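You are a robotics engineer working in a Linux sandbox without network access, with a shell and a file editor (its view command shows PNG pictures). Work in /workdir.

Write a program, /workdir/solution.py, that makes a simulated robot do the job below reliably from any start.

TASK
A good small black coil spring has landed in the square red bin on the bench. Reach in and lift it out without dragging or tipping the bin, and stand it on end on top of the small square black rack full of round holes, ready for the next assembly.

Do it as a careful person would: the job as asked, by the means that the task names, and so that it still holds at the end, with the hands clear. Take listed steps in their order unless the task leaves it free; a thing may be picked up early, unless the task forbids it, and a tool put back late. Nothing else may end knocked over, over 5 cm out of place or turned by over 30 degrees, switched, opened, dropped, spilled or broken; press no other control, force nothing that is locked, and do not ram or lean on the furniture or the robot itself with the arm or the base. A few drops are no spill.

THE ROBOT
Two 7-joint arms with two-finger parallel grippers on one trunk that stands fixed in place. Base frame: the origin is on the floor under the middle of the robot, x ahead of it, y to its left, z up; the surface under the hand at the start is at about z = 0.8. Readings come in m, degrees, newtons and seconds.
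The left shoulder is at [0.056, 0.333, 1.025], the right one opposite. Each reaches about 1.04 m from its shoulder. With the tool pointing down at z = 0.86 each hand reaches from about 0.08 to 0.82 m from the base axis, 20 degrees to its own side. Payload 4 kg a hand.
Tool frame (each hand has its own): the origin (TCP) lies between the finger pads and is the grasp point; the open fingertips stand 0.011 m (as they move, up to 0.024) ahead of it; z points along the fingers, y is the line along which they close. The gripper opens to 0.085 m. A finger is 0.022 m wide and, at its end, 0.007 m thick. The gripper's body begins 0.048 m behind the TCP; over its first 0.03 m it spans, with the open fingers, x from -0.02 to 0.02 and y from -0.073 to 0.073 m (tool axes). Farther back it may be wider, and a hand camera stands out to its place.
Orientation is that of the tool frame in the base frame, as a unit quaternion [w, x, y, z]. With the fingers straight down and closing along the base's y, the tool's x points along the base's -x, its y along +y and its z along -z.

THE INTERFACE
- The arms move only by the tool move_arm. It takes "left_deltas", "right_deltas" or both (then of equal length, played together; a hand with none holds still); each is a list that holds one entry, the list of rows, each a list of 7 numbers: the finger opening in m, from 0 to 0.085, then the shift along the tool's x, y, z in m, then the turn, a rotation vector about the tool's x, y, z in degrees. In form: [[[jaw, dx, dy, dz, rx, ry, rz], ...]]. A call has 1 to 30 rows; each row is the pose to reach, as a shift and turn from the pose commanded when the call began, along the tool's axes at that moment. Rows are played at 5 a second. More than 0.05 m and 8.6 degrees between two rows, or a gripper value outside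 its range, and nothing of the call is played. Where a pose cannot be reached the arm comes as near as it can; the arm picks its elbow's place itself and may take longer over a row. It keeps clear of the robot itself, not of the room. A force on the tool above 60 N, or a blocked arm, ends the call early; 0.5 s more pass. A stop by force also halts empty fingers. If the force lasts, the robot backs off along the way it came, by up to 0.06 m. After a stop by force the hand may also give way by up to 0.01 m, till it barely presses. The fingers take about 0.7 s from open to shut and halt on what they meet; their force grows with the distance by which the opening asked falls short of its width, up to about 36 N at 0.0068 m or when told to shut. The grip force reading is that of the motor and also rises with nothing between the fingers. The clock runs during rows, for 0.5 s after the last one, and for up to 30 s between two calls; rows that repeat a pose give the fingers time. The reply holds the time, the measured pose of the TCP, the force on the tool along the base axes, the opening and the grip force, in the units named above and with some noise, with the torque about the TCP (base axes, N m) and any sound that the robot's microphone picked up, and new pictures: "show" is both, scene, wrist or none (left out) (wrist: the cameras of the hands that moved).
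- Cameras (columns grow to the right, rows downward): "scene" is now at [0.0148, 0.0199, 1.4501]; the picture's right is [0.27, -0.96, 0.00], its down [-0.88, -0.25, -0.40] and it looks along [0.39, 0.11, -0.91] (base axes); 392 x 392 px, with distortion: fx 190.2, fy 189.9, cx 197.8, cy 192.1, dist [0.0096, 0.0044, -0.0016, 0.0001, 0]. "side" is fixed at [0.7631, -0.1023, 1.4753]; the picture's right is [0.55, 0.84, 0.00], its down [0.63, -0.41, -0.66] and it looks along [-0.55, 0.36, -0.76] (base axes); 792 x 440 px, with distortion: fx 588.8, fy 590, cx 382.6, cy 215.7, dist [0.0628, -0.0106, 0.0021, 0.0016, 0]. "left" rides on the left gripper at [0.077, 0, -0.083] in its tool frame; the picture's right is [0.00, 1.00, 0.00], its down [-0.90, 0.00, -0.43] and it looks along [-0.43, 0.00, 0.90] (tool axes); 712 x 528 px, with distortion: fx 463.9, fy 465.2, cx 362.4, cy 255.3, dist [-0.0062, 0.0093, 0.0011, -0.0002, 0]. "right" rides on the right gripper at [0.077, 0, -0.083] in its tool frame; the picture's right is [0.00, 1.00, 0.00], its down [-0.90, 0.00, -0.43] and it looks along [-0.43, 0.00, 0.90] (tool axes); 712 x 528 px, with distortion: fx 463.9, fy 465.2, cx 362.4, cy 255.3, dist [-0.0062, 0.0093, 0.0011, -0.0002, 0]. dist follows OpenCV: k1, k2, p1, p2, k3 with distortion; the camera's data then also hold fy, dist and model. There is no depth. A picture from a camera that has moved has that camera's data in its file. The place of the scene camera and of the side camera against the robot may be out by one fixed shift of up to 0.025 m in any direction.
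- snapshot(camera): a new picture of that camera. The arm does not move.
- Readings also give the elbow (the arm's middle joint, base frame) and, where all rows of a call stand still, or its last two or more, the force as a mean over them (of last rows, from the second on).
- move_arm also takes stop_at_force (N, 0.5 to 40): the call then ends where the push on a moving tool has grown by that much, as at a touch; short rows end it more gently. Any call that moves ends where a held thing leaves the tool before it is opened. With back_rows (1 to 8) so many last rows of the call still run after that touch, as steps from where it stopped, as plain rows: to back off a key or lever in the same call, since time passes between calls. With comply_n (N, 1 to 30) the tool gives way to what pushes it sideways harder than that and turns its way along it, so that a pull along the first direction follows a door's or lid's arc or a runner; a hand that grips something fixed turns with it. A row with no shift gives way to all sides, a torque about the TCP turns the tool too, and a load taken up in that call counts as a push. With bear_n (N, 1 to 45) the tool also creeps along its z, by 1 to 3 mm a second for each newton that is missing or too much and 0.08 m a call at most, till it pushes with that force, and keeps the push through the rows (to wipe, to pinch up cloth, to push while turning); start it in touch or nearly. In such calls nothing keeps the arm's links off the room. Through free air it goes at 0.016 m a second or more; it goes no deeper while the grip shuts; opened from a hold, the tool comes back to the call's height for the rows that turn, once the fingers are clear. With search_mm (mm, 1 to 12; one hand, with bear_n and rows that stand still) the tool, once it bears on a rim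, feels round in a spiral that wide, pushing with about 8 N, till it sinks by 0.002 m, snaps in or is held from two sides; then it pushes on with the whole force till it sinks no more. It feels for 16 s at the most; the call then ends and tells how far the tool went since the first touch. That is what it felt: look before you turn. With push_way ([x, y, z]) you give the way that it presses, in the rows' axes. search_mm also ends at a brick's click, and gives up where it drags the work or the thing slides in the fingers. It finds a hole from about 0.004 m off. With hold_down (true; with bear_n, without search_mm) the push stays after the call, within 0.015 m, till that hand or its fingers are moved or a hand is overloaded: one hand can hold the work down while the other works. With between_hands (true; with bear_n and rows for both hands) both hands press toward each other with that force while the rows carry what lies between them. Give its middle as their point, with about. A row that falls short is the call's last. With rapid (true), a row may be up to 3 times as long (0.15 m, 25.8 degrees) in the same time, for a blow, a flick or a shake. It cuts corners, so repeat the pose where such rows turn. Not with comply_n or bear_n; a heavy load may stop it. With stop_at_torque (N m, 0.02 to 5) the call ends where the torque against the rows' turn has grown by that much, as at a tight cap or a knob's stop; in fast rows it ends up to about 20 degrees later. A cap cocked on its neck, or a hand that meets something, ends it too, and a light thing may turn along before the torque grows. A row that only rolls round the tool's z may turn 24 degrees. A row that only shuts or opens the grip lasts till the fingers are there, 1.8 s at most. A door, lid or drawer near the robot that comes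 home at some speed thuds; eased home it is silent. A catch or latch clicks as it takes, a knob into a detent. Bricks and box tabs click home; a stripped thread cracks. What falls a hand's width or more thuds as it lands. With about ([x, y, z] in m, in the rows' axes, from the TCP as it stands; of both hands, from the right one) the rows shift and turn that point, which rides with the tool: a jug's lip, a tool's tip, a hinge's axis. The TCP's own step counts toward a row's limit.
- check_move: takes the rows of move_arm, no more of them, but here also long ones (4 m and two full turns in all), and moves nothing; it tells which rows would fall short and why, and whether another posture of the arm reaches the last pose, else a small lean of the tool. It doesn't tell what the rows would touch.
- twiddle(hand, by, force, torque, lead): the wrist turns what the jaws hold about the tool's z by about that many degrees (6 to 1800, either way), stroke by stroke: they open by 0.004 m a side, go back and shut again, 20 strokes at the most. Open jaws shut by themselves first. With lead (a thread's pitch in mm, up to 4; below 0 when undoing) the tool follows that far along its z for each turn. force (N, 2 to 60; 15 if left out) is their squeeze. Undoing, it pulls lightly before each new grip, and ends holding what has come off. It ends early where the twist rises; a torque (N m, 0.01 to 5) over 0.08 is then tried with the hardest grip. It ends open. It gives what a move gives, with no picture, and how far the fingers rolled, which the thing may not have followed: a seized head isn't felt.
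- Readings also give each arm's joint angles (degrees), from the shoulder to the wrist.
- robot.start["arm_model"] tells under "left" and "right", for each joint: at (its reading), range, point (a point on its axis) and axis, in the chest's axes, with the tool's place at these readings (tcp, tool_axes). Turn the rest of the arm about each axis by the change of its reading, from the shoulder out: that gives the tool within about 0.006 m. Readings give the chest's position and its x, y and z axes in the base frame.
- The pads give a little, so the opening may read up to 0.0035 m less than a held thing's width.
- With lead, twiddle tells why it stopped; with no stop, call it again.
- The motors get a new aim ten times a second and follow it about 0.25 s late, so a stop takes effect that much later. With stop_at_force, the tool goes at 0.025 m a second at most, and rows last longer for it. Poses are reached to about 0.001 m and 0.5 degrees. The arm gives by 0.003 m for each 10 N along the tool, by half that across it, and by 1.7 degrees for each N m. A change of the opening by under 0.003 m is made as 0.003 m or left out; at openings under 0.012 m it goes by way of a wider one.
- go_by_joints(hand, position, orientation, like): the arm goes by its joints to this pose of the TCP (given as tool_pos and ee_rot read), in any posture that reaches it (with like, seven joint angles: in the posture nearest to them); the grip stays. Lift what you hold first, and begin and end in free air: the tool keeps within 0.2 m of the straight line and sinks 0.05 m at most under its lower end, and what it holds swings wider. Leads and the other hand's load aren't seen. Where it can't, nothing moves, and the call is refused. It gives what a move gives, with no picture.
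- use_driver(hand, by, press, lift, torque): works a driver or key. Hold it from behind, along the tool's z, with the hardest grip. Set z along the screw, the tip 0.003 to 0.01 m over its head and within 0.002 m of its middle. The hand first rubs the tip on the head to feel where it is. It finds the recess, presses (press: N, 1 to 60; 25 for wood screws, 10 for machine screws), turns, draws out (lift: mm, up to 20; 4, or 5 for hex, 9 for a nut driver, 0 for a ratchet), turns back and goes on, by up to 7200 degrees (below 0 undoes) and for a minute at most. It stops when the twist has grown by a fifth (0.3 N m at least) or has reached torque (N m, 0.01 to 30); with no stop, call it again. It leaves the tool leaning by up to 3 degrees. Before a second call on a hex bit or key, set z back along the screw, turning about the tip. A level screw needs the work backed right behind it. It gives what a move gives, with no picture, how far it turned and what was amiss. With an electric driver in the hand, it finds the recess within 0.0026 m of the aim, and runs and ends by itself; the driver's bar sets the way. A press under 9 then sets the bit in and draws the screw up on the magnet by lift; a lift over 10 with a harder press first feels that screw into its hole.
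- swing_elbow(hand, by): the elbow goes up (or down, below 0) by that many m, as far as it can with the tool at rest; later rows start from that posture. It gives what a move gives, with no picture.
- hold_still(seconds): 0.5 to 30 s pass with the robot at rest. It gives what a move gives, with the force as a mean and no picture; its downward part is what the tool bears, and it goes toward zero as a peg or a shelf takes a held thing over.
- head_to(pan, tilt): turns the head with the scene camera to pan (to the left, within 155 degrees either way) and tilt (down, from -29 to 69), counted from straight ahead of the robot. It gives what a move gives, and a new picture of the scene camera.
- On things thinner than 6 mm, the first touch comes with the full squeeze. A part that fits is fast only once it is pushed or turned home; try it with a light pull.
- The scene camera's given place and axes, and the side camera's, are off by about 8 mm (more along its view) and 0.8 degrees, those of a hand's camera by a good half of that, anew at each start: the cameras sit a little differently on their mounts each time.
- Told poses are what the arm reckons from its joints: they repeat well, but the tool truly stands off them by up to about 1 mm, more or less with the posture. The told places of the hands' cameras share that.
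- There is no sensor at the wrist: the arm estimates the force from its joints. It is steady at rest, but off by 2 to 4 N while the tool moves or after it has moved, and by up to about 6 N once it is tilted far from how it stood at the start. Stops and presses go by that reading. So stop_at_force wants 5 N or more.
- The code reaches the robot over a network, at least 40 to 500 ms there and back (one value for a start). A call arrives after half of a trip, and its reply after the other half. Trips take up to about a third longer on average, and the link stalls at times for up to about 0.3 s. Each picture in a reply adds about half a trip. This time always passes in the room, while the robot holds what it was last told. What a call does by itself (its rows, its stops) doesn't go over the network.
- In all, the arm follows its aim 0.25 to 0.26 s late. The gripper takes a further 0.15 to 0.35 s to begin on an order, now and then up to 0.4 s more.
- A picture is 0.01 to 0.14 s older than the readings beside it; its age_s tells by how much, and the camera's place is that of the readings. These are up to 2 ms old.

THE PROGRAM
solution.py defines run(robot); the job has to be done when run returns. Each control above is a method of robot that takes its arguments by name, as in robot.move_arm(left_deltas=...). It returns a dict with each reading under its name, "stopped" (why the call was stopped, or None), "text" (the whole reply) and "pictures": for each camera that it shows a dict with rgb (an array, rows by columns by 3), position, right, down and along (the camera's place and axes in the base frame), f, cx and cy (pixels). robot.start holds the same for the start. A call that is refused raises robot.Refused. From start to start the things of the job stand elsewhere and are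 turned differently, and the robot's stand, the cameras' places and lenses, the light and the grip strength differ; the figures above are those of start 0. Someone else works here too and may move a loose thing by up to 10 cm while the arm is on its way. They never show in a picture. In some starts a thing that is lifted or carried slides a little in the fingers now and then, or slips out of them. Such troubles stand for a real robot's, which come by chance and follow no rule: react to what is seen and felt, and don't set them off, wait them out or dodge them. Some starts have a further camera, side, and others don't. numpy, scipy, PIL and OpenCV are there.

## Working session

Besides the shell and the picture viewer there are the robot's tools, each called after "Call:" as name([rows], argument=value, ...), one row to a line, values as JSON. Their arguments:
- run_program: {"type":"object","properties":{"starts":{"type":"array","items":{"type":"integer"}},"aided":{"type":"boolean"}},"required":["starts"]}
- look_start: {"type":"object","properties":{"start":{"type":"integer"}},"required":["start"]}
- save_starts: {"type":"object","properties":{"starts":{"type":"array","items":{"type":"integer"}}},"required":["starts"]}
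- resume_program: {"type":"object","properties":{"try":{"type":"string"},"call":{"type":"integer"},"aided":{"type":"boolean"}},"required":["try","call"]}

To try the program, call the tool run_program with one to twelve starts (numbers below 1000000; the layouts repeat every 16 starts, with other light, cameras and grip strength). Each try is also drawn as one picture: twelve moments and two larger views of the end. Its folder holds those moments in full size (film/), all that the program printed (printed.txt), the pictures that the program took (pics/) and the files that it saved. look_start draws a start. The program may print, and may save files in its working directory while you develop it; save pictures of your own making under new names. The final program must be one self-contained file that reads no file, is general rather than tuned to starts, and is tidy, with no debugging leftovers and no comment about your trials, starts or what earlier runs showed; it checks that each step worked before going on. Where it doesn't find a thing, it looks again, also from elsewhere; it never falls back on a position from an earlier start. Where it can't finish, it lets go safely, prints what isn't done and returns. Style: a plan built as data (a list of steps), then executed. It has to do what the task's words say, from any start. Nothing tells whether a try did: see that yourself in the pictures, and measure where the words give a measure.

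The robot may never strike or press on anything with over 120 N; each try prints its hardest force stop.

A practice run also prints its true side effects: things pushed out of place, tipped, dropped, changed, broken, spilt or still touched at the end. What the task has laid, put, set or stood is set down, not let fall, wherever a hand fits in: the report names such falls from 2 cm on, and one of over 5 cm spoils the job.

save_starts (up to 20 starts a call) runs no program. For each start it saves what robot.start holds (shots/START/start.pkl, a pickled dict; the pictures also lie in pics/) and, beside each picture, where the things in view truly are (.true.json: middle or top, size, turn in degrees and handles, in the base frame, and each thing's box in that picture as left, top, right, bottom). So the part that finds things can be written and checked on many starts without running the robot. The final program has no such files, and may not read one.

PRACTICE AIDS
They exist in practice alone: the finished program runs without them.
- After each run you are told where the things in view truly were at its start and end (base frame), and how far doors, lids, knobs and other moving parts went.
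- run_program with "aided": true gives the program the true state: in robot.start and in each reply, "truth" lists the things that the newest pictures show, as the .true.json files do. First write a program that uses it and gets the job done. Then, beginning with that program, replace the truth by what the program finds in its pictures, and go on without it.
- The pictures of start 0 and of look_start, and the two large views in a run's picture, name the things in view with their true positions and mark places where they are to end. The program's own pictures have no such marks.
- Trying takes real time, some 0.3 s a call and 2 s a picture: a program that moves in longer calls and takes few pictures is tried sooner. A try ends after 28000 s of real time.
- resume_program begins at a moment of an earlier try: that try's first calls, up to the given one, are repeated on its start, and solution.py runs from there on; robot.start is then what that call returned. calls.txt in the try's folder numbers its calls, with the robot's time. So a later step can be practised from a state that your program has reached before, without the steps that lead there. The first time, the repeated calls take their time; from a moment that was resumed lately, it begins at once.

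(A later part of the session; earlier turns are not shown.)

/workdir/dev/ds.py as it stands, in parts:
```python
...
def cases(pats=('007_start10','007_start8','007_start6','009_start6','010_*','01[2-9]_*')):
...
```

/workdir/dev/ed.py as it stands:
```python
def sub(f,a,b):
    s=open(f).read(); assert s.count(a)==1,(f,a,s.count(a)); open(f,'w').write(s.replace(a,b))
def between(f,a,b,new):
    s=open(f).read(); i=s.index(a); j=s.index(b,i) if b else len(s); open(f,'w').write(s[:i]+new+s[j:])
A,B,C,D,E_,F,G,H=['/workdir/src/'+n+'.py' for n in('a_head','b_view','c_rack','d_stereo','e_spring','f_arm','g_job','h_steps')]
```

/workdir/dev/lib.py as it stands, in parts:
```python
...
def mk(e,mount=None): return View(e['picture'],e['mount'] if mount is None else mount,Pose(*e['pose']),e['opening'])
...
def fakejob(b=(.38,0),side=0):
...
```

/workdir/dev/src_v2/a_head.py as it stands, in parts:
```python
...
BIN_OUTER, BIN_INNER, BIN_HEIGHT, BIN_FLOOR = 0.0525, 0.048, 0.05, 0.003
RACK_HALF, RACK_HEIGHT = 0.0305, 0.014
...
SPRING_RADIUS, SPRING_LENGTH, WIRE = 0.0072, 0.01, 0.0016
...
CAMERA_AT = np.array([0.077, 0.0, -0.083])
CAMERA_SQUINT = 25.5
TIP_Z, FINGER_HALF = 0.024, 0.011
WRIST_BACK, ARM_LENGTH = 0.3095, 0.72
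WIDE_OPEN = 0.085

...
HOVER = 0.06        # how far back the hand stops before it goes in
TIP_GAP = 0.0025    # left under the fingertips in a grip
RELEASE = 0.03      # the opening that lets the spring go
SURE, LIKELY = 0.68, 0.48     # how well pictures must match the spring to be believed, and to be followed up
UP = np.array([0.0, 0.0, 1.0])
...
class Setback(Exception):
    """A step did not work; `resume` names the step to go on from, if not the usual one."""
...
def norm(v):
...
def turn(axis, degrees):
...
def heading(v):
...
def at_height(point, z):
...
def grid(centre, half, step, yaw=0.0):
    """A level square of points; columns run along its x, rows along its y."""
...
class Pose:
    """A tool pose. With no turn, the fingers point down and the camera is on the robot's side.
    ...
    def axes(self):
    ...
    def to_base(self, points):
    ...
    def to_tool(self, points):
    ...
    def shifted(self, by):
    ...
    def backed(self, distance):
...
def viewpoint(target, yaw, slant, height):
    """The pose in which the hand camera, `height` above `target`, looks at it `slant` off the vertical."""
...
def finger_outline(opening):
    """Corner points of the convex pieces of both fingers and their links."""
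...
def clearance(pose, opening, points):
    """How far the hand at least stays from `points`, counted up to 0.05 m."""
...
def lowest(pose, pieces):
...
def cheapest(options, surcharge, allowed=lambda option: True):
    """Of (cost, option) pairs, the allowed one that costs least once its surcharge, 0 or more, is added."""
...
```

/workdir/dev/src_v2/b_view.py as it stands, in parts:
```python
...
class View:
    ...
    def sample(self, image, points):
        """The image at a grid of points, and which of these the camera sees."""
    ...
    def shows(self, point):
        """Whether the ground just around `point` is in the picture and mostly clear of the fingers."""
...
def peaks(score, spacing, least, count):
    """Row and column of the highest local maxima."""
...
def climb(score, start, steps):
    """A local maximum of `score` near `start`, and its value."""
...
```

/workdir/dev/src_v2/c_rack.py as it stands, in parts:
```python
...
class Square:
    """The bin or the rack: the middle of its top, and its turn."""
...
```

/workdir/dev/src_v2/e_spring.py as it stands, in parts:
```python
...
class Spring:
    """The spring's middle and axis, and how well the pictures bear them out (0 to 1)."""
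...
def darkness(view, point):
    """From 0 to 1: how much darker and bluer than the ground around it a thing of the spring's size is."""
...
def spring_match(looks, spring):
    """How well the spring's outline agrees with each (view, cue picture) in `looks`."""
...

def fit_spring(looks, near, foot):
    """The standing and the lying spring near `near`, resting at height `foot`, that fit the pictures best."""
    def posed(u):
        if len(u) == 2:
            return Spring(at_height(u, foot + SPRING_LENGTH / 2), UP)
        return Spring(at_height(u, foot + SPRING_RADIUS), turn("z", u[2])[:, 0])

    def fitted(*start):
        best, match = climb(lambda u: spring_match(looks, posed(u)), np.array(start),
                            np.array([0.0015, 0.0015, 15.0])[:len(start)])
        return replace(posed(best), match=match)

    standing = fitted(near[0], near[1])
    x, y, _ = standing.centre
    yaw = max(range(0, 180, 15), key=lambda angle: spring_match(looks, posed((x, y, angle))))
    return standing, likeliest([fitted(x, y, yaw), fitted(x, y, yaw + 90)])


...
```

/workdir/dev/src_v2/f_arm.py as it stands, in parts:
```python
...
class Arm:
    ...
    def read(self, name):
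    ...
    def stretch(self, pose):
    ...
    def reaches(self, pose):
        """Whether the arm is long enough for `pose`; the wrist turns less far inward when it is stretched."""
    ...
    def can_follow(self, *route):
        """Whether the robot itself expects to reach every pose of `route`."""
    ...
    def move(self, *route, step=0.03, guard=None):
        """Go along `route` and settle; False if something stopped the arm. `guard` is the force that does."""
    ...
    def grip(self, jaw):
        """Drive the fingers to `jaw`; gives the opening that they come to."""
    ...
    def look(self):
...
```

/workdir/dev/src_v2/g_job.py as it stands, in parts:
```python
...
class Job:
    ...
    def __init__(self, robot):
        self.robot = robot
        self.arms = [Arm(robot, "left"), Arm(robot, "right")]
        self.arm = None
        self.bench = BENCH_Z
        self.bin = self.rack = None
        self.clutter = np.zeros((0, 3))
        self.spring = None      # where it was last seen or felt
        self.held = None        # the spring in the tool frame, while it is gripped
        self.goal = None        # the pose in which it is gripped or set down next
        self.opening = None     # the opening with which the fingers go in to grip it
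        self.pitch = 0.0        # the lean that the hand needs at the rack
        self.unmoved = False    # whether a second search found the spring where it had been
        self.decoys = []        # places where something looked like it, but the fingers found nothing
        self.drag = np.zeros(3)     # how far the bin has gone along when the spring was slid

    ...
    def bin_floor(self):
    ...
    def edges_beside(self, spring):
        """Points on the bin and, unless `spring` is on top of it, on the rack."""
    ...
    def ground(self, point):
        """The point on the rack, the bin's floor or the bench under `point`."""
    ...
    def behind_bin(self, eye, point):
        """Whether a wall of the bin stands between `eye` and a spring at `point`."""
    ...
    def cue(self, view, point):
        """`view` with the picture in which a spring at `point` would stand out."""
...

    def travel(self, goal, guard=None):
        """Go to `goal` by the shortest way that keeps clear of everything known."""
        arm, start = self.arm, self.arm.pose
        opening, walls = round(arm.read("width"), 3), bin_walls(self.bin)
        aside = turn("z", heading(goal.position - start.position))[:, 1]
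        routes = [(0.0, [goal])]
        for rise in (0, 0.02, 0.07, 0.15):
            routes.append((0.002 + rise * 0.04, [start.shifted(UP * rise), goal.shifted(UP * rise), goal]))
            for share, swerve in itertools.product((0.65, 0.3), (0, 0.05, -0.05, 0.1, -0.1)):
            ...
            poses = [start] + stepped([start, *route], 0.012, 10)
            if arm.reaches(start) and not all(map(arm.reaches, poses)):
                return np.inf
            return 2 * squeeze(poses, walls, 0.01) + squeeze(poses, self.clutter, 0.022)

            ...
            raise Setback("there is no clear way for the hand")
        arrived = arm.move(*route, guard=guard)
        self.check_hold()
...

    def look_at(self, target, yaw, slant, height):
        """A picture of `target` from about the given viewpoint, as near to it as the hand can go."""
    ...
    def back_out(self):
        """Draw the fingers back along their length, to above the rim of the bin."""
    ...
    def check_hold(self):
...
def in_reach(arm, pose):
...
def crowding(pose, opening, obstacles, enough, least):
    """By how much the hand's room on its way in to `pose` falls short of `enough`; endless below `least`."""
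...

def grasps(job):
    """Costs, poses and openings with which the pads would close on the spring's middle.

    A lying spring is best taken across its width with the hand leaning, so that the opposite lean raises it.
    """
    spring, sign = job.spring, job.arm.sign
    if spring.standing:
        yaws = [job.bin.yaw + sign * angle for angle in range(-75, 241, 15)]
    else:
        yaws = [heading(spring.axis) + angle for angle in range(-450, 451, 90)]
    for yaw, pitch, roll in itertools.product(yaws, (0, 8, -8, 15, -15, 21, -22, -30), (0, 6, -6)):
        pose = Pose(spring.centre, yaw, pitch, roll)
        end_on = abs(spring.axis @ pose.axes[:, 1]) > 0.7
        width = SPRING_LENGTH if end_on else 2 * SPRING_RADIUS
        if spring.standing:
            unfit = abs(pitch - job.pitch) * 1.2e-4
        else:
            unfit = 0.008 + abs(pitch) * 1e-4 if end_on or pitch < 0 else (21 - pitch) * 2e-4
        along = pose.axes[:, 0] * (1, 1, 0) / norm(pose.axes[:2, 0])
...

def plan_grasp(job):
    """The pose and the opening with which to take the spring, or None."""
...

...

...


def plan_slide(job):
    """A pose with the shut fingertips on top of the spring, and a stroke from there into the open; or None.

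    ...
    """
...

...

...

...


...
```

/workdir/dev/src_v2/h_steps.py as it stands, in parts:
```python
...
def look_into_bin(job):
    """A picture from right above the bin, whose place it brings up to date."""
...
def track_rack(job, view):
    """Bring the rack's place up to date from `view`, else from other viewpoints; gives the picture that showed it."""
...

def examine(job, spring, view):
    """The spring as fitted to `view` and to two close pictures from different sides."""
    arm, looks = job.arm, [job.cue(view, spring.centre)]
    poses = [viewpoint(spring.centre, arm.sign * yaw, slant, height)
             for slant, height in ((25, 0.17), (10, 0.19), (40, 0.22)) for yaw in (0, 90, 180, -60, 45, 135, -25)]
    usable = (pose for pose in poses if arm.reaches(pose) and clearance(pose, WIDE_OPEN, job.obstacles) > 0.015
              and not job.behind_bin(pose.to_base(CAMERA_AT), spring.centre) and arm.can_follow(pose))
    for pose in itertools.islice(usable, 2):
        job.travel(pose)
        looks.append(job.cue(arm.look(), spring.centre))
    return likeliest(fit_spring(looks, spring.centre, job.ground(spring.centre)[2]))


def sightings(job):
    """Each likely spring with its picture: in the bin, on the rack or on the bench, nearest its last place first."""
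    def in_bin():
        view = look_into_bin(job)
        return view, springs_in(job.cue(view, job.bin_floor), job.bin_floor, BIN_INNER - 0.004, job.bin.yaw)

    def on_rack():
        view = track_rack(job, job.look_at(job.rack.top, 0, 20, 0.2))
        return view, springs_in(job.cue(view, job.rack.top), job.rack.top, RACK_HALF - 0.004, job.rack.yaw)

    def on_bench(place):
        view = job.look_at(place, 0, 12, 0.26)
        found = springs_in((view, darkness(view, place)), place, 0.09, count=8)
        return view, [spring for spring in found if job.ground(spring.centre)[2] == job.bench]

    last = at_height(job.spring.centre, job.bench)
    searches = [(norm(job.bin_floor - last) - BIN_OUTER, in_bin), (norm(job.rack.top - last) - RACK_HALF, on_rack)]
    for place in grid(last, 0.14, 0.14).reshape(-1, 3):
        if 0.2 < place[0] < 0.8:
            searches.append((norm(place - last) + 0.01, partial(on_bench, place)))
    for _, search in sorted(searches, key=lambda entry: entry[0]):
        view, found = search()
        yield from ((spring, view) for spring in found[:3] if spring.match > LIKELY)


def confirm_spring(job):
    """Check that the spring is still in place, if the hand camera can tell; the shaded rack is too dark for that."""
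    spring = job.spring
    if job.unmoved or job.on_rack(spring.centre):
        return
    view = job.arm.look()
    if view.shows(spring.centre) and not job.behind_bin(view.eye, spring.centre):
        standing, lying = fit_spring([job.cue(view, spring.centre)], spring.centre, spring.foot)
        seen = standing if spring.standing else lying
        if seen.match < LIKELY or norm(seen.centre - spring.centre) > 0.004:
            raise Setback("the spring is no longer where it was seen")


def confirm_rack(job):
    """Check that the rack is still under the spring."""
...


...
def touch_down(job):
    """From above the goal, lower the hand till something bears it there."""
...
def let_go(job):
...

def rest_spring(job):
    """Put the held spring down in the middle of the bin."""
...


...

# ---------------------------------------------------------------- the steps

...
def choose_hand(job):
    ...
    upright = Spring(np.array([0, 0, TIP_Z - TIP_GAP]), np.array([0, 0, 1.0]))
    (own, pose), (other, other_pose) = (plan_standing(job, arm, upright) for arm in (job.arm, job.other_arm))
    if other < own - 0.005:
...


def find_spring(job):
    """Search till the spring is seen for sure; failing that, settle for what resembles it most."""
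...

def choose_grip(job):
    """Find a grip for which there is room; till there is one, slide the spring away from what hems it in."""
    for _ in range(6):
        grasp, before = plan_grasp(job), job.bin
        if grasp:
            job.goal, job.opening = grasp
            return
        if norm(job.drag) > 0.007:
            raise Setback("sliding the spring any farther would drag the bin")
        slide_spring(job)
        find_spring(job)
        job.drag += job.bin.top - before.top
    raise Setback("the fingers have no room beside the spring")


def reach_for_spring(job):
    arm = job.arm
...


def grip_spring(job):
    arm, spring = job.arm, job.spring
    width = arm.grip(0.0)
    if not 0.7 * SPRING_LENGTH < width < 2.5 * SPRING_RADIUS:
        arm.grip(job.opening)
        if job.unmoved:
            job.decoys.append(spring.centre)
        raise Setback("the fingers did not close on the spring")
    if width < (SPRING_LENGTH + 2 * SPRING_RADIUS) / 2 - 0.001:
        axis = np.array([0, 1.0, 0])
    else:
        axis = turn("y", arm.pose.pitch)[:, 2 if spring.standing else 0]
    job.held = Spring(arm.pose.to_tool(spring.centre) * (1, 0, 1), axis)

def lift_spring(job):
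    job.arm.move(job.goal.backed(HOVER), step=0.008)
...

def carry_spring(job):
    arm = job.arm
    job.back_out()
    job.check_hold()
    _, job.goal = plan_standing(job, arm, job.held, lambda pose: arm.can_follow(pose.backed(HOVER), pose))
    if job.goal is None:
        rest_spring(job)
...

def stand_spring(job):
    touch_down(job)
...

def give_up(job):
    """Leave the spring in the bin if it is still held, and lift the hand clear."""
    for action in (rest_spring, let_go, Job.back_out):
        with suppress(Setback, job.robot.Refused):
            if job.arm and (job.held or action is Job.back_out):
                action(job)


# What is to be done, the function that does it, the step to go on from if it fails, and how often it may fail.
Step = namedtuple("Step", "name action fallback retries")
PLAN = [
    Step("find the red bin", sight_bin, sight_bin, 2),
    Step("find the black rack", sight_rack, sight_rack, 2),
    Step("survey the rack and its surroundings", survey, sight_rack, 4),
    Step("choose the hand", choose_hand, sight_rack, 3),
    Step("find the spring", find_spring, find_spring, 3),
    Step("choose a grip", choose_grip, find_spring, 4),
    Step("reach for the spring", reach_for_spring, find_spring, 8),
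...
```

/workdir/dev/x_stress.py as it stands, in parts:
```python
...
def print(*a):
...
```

View /workdir/v.png

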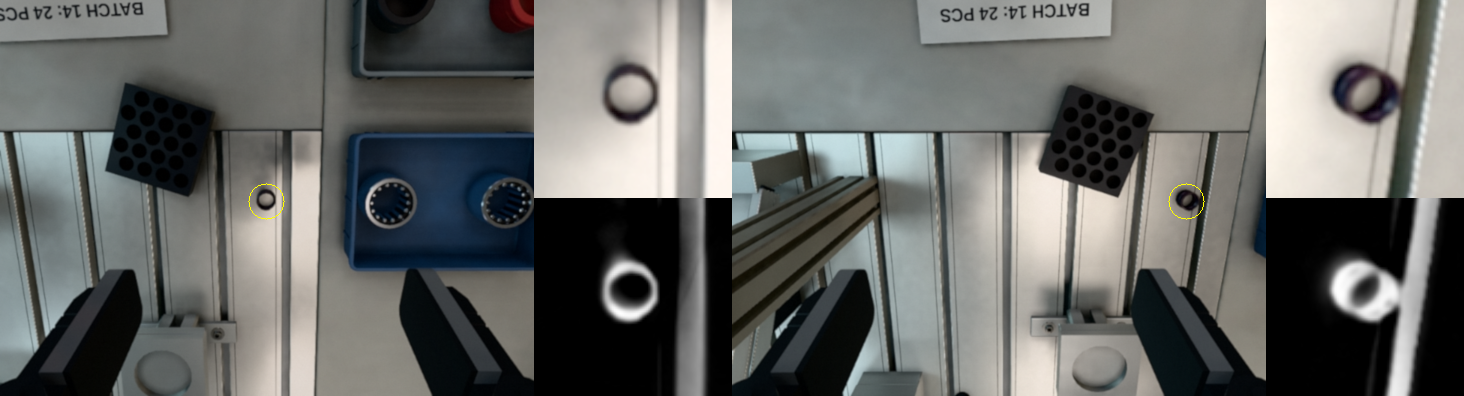

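```bash
cd /workdir/dev; python - <<'E'
from ed import *
between(E_,"def fit_spring(",None,'''def resting(place, foot):
    """The spring that stands at (x, y), or lies at (x, y, heading), on ground at height `foot`."""
    if len(place) == 2:
        return Spring(at_height(place, foot + SPRING_LENGTH / 2), UP)
    return Spring(at_height(place, foot + SPRING_RADIUS), turn("z", place[2])[:, 0])


def fit_spring(looks, near, foot):
    """The standing and the lying spring near `near`, resting at height `foot`, that fit the pictures best."""
    def match(place):
        return spring_match(looks, resting(place, foot))

    def fitted(*start):
        best, score = climb(match, np.array(start), np.array([0.0015, 0.0015, 15.0])[:len(start)])
        return replace(resting(best, foot), match=score)

    standing = fitted(near[0], near[1])
    x, y, _ = standing.centre
    yaw = max(range(0, 180, 15), key=lambda angle: match((x, y, angle)))
    return standing, likeliest([fitted(x, y, yaw), fitted(x, y, yaw + 90)])


def likeliest(springs):
    return max(springs, key=lambda spring: spring.match)


def springs_in(look, ground, half, yaw=0.0, possible=lambda point: True):
    """Springs that may rest in a level square around the point `ground`, the best match first."""
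    def first_impression(point):
        places = [point[:2]] + [(*point[:2], angle) for angle in range(0, 180, 45)]
        return max(spring_match([look], resting(place, ground[2])) for place in places)

    (view, cue), step, rim = look, 0.001, 14
    points = grid(ground + UP * SPRING_LENGTH / 2, half + rim * step, step, yaw)
    values, seen = view.sample(cue, points)
    away = np.linalg.norm(grid(np.zeros(3), 0.012, step), axis=-1)
    disc, ring = np.float32(away < SPRING_RADIUS), np.abs(away - 0.011) < 0.0005
    weights = disc * (away + 0.002) / (disc * (away + 0.002)).sum()
    score = cv2.filter2D(values, -1, weights) - ndimage.percentile_filter(values, 60, footprint=ring)
    score *= cv2.filter2D(np.float32(seen), -1, weights) > 0.9
    inner = np.s_[rim:-rim, rim:-rim]
    blobs = [points[inner][cell] for cell in peaks(score[inner], 11, 0.1, 80)]
    blobs = sorted(filter(possible, blobs), key=first_impression, reverse=True)
    found = [likeliest(fit_spring([look], point, ground[2])) for point in blobs[:4]]
    return sorted(found, key=lambda spring: -spring.match)


''')
between(G,"def grasps(job)","def plan_grasp",'''def grasps(job):
    """Costs, poses and openings with which the pads would close on the standing spring."""
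    spring = job.spring
    for angle, pitch, roll in itertools.product(range(-75, 241, 15), (0, 8, -8, 15, -15, 21, -22, -30), (0, 6, -6)):
        pose = Pose(spring.centre, job.bin.yaw + job.arm.sign * angle, pitch, roll)
        awkward = abs(angle) * 1e-5 + abs(pitch - job.pitch) * 1.2e-4 + abs(roll) * 2e-4
        along = turn("z", pose.yaw)[:, 0]
        for opening in (RELEASE, RELEASE - 0.008):
            under = lowest(pose, finger_outline(opening)[:2]) - spring.foot
            for shift in (0, 0.003, -0.003, 0.006, -0.006):
                moved = pose.shifted(along * shift - pose.axes[:, 2] * (under - TIP_GAP) / pose.axes[2, 2])
                x, _, z = (spring.centre - moved.position) @ pose.axes
                bite = min(TIP_Z - z, FINGER_HALF - abs(x) - 0.002, 0.003)
                if bite > 0.0005:
                    yield awkward + abs(x) * 0.15 - opening * 0.35 - bite, (moved, opening)


''')
between(G,"def plan_slide(job)",None,'''def strokes(job):
    """Strokes of the shut fingertips on top of the spring that slide it if it stands, and tip it on end if it lies.

    Each is a cost, a heading, the hand's turn against that, the fingertips' lead, and their path, forward and up.
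    """
    if job.spring.standing:
        for angle, lead in itertools.product(range(0, 360, 90), (0, 0.002, 0.004, 0.006)):
            yield lead / 2, job.bin.yaw + angle, 0, lead, np.array([(0, -0.0005), (0.015 - 1.2 * lead, -0.0005)])
        return
    edge = np.array([-0.0045, 0.0135])      # where the fingertips' rear edge bears, from the edge that it tips over
    arc = np.array([edge @ turn("z", angle)[:2, :2] for angle in np.linspace(0, 50, 7)]) - edge - (0, 0.0018)
    for end, skew, (crosswise, half) in itertools.product((0, 180), (0, 12, -12, 25, -25, 40, -40), TIP_SIDES.items()):
        lead = SPRING_LENGTH / 2 + edge[0] + half
        yield abs(skew) * 2e-4 + crosswise * 2e-5, heading(job.spring.axis) + end + skew, crosswise, lead, arc


def plan_nudge(job):
    """The pose and the shifts from there of the stroke that best takes the spring into the open, or None."""
    arm, spring = job.arm, job.spring
    obstacles = np.vstack([job.edges_beside(spring), job.clutter])
    on_top = at_height(spring.centre, 2 * spring.centre[2] - spring.foot + TIP_Z)

    def hemmed_in(point):
        if job.on_rack(spring.centre):
            return norm(point - job.rack.top)
        return np.exp(-np.linalg.norm(obstacles - point, axis=1) / 0.01).sum() + 1

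    def options():
        for cost, angle, crosswise, lead, path in strokes(job):
            way, aside, _ = turn("z", angle).T
            cost += 0.02 * hemmed_in(spring.centre + way * 0.01) / hemmed_in(spring.centre)
            for shift, flip in itertools.product(np.arange(-0.009, 0.0091, 0.001), (0, 180)):
                overlap = TIP_SIDES[90 - crosswise] - abs(shift)
                yaw = arm.sign * ((arm.sign * (angle + crosswise + flip) + 100) % 360 - 100)
                pose = Pose(on_top + way * lead + aside * shift, yaw)
                if overlap > -0.0025:
                    yield cost + abs(shift) / 2 + max(0.004 - overlap, 0) + abs(yaw) * 1e-5, (pose, path @ (way, UP))

    def surcharge(nudge):
        pose, path = nudge
        if not in_reach(arm, pose):
            return np.inf
        return sum(crowding(end, 0.0, obstacles, 0.003, 0.0015) for end in (pose, pose.shifted(path[-1])))

    return cheapest(options(), surcharge, lambda nudge: arm.can_follow(nudge[0].backed(HOVER), nudge[0]))[1]


def plan_standing(job, arm, held, spot, allowed=lambda pose: True):
    """The cost and the pose with which `arm` best stands the held spring near `spot`."""
    obstacles = job.obstacles
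    shifts = [np.zeros(3)] + [turn("z", angle)[:, 0] * 0.008 for angle in range(0, 360, 45)]

    def options():
        for yaw, pitch in itertools.product(range(-70, 241, 10), range(-33, 22, 3)):
            pose = Pose(np.zeros(3), arm.sign * yaw, pitch)
            spring = Spring(pose.to_base(held.centre), pose.axes @ held.axis)
            low = min(spring.foot, lowest(pose, finger_outline(2 * SPRING_RADIUS)[:2]))
            if spring.lean < 25:
                cost = spring.lean * 6e-4 + 0.03 * (spring.lean > 11) + abs(yaw) * 2e-5
                for shift in shifts:
                    yield cost + norm(shift) * 0.6, pose.shifted(spot + shift - at_height(spring.centre, low))

    def surcharge(pose):
        if not in_reach(arm, pose):
            return np.inf
        return crowding(pose, RELEASE, obstacles, 0.025, 0.004) + 0.25 * max(arm.stretch(pose.backed(HOVER)) - 0.7, 0)

    return cheapest(options(), surcharge, allowed)


''')
sub(A,"TIP_Z, FINGER_HALF = 0.024, 0.011\n","TIP_Z, FINGER_HALF = 0.024, 0.011\nTIP_SIDES = {0: FINGER_HALF, 90: 0.006}     # how far the flat of the shut fingertips reaches along x and across it\n")
sub(G,"    def travel(self, goal, guard=None):","    def travel(self, goal):")
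sub(G,"        arrived = arm.move(*route, guard=guard)","        arrived = arm.move(*route, step=0.015, guard=12) if self.held else arm.move(*route)")
between(H,"def rest_spring(job)","# ---------------------------------------------------------------- the steps",'''def carry_to(job, spot):
    """Take the held spring to just above `spot`, ready to be stood there."""
    arm = job.arm
    job.back_out()
    job.check_hold()
    _, job.goal = plan_standing(job, arm, job.held, spot, lambda pose: arm.can_follow(pose.backed(HOVER), pose))
    if job.goal is None:
        raise Setback("the hand has no room to set the spring down")
    job.travel(job.goal.backed(HOVER))


def nudge_spring(job):
    """Set the shut fingertips lightly on the spring, and slide it into the open or tip it on end."""
    arm, nudge = job.arm, plan_nudge(job)
    if not nudge:
        raise Setback("the fingers cannot get at the spring")
    job.goal, path = nudge
    arm.grip(0.0)
    job.travel(job.goal.backed(HOVER))
    touch_down(job)
    arm.move(*map(arm.pose.shifted, path), step=0.003)
    arm.move(arm.pose.shifted(UP * 0.006), step=0.002)
    job.back_out()


''')
sub(H,"(plan_standing(job, arm, upright) for arm in (job.arm, job.other_arm))","(plan_standing(job, arm, upright, job.rack.top)\n                                        for arm in (job.arm, job.other_arm))")
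between(H,"def choose_grip(job)","def reach_for_spring",'''def choose_grip(job):
    """Find a grip on the standing spring; while it lies or is hemmed in, nudge it."""
    for _ in range(8):
        grasp, before = job.spring.standing and plan_grasp(job), job.bin
        if grasp:
            job.goal, job.opening = grasp
            return
        if norm(job.drag) > 0.008:
            raise Setback("nudging the spring any more would drag the bin")
        nudge_spring(job)
        find_spring(job)
        job.drag += job.bin.top - before.top
    raise Setback("the spring will not stand where the fingers have room")


''')
between(H,"def grip_spring(job)","def lift_spring",'''def grip_spring(job):
    arm, spring = job.arm, job.spring
    width = arm.grip(0.0)
    if not 1.5 * SPRING_RADIUS < width < 2.4 * SPRING_RADIUS:
        arm.grip(job.opening)
        if job.unmoved and spring.match < SURE:
            job.decoys.append(spring.centre)
        raise Setback("the fingers did not close across the spring")
    job.held = Spring(arm.pose.to_tool(spring.centre) * (1, 0, 1), turn("y", arm.pose.pitch)[:, 2])


''')
between(H,"def carry_spring(job)","def stand_spring",'''def carry_spring(job):
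    carry_to(job, job.rack.top)
    confirm_rack(job)


''')
between(H,"def give_up(job)","# What is to be done",'''def give_up(job):
    """Put the spring back in the bin if it is still held, and lift the hand clear."""
    safely = suppress(Setback, job.robot.Refused)
    with safely:
        if job.held:
            carry_to(job, job.bin_floor)
            touch_down(job)
    with safely:
        if job.held:
            let_go(job)
    with safely:
        if job.arm:
            job.back_out()


''')
between(H,"def examine(job","def confirm_spring",'''def examine(job, spring, view):
    """The spring as fitted to `view` and to two close pictures from different sides; fewer pictures count for less."""
    arm, looks = job.arm, [job.cue(view, spring.centre)]
    poses = [viewpoint(spring.centre, arm.sign * yaw, slant, height)
             for slant, height in ((25, 0.17), (10, 0.19), (40, 0.22)) for yaw in (0, 90, 180, -60, 45, 135, -25)]
    usable = (pose for pose in poses if arm.reaches(pose) and clearance(pose, WIDE_OPEN, job.obstacles) > 0.015
              and not job.behind_bin(pose.to_base(CAMERA_AT), spring.centre) and arm.can_follow(pose))
    for pose in itertools.islice(usable, 2):
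        job.travel(pose)
        looks.append(job.cue(arm.look(), spring.centre))
    spring = likeliest(fit_spring(looks, spring.centre, job.ground(spring.centre)[2]))
    return replace(spring, match=spring.match - 0.1 * (3 - len(looks)))


def sightings(job):
    """Each likely spring with its picture: in the bin, on the rack or on the bench, nearest its last place first."""
    def in_bin():
        view = look_into_bin(job)
        return view, springs_in(job.cue(view, job.bin_floor), job.bin_floor, BIN_INNER - 0.004, job.bin.yaw)

    def on_rack():
        view = track_rack(job, job.look_at(job.rack.top, 0, 20, 0.2))
        return view, springs_in(job.cue(view, job.rack.top), job.rack.top, RACK_HALF - 0.004, job.rack.yaw)

    def on_bench(place):
        try:
            view = job.look_at(place, 0, 12, 0.26)
        except Setback:
            return None, []
        return view, springs_in((view, darkness(view, place)), place, 0.11,
                                possible=lambda point: job.ground(point)[2] == job.bench)

    last, farthest = at_height(job.spring.centre, job.bench), max(job.rack.top[0], job.bin.top[0]) + 0.07
    searches = [(norm(job.bin_floor - last) - BIN_OUTER, in_bin), (norm(job.rack.top - last) - RACK_HALF, on_rack)]
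    for place in grid(np.minimum(last, (farthest, np.inf, np.inf)), 0.16, 0.16).reshape(-1, 3):
        if 0.2 < place[0] <= farthest:
            searches.append((norm(place - last) + 0.01, partial(on_bench, place)))
    for _, search in sorted(searches, key=lambda entry: entry[0]):
        view, found = search()
        yield from ((spring, view) for spring in found[:2] if spring.match > LIKELY)


''')
between(H,"def confirm_spring(job)","def confirm_rack",'''def confirm_spring(job):
    """Check that the spring is still in place, if the hand camera can tell; the shaded rack is too dark for that."""
    spring = job.spring
    if job.unmoved or job.on_rack(spring.centre):
        return
    view = job.arm.look()
    if view.shows(spring.centre) and not job.behind_bin(view.eye, spring.centre):
        seen, _ = fit_spring([job.cue(view, spring.centre)], spring.centre, spring.foot)
        if seen.match < LIKELY or norm(seen.centre - spring.centre) > 0.004:
            raise Setback("the spring is no longer where it was seen")


''')
sub(H,'choose_grip, find_spring, 4)','choose_grip, find_spring, 5)')
sub(G,"how far the bin has gone along when the spring was slid","how far the bin has gone along when the spring was nudged")
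E
cat > t_cov.py <<'E'
exec(open('/workdir/dev/lib.py').read())
j=fakejob(); t0=time.time(); n=0
for ax,O in (('S',[(20,30),(25,25),(30,30),(40.8,20),(40.8,40.8),(42,41)]),(0,[(0,0),(0,41),(43,0),(43,41),(30,41),(43,25)]),(10,[(0,40),(42,40)]),(45,[(0,39),(39,39),(30,39)]),(135,[(39,39),(30,39),(30,30)])):
    for ox,oy in O:
      for sg in (-1,1):
        j.spring=resting(list(j.bin_floor[:2]+sg*np.array([ox,oy])/1000)+([] if ax=='S' else [ax]),.803); g=plan_nudge(j); n+=1
        if g is None: print(ax,sg*ox,sg*oy,'--'); continue
        p,path=g; d=p.position-j.spring.centre; w=path[-1]*(1,1,0); L=norm(w); w/=L
        if sg<0: print(ax,sg*ox,sg*oy,'yaw %.0f way %.0f len %.0f lead %.1f side %.1f'%(p.yaw,heading(w),L*1e3,d@w*1e3,np.cross(w,d)[2]*1e3), np.round(path[-1][2]*1e3,1))
print((time.time()-t0)/n)
E
python t_cov.py
python - <<'E'
import sys; sys.path.insert(0,'/workdir/dev')
from ds import *
n=0
for name,i,e,s,L in cases(('010_*','014_*')):
    if s.foot>.8015 or not ('on_bench' in e['tag'] or name[:3]=='010' and e['tag'].endswith('find_spring/look_at')): continue
    v=mk(e); ray=v.axes[:,2]; c=v.eye+ray*(.8-v.eye[2])/ray[2]
    if np.abs(c-s.centre)[:2].max()>.11 or not v.shows(s.centre): continue
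    j=fakejob(); j.bin=Square(*L['bin']); j.rack=Square(*L['rack']); t0=time.time()
    F=springs_in((v,darkness(v,c)),c,.11,possible=lambda p:j.ground(p)[2]==.8); n+=1
    if n<22: print(name[4:],i,' '.join(('*' if norm((f.centre-s.centre)[:2])<.006 else '')+'%.2f'%f.match for f in F),'%.1fs'%(time.time()-t0))
E
```

```text
S -20 -30 yaw 90 way 90 len 15 lead 0.0 side 0.0 -0.5
S -25 -25 yaw 0 way 0 len 15 lead 0.0 side -0.0 -0.5
S -30 -30 yaw 0 way 0 len 15 lead 0.0 side 1.0 -0.5
S -40.8 -20 --
S 40.8 20 --
S -40.8 -40.8 --
S 40.8 40.8 --
S -42 -41 --
S 42 41 --
0 0 0 yaw 0 way 180 len 12 lead 11.5 side -0.0 -3.2
0 0 -41 yaw 65 way 155 len 12 lead 6.5 side -7.0 -3.2
0 -43 0 yaw 0 way 0 len 12 lead 11.5 side -0.0 -3.2
0 -43 -41 yaw 12 way 12 len 12 lead 11.5 side 7.0 -3.2
0 -30 -41 yaw 90 way 0 len 12 lead 6.5 side 7.0 -3.2
0 -43 -25 yaw 0 way 0 len 12 lead 11.5 side -0.0 -3.2
10 0 -40 yaw 50 way 50 len 12 lead 11.5 side 1.0 -3.2
10 -42 -40 yaw 22 way 22 len 12 lead 11.5 side 5.0 -3.2
45 0 -39 yaw 45 way 45 len 12 lead 11.5 side 1.0 -3.2
45 -39 -39 yaw 45 way 45 len 12 lead 11.5 side -0.0 -3.2
45 -30 -39 yaw 45 way 45 len 12 lead 11.5 side -0.0 -3.2
135 -39 -39 yaw 5 way 95 len 12 lead 6.5 side -6.0 -3.2
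135 -30 -39 yaw 95 way 95 len 12 lead 11.5 side -1.0 -3.2
135 -30 -30 yaw -5 way -5 len 12 lead 11.5 side 1.0 -3.2
0.37800476551055906
start2 13 *0.86 0.72 0.40 0.34 0.6s
start21 18 *0.67 *0.48 0.38 0.31 0.6s
start21 21 0.63 *0.63 0.57 0.41 0.6s
start7 14 *0.79 0.59 0.50 0.49 0.7s
start7 29 *0.89 0.51 0.35 0.33 0.6s
start9 13 *0.89 0.63 0.59 0.56 0.6s
start9 26 *0.83 0.74 0.50 0.49 0.6s
start36 59 *0.88 0.44 0.37 0.37 0.7s
start36 84 *0.83 0.42 0.39 0.34 0.8s
start36 88 *0.83 0.66 0.64 0.55 0.8s
start36 91 *0.88 0.58 0.51 0.45 0.8s
```

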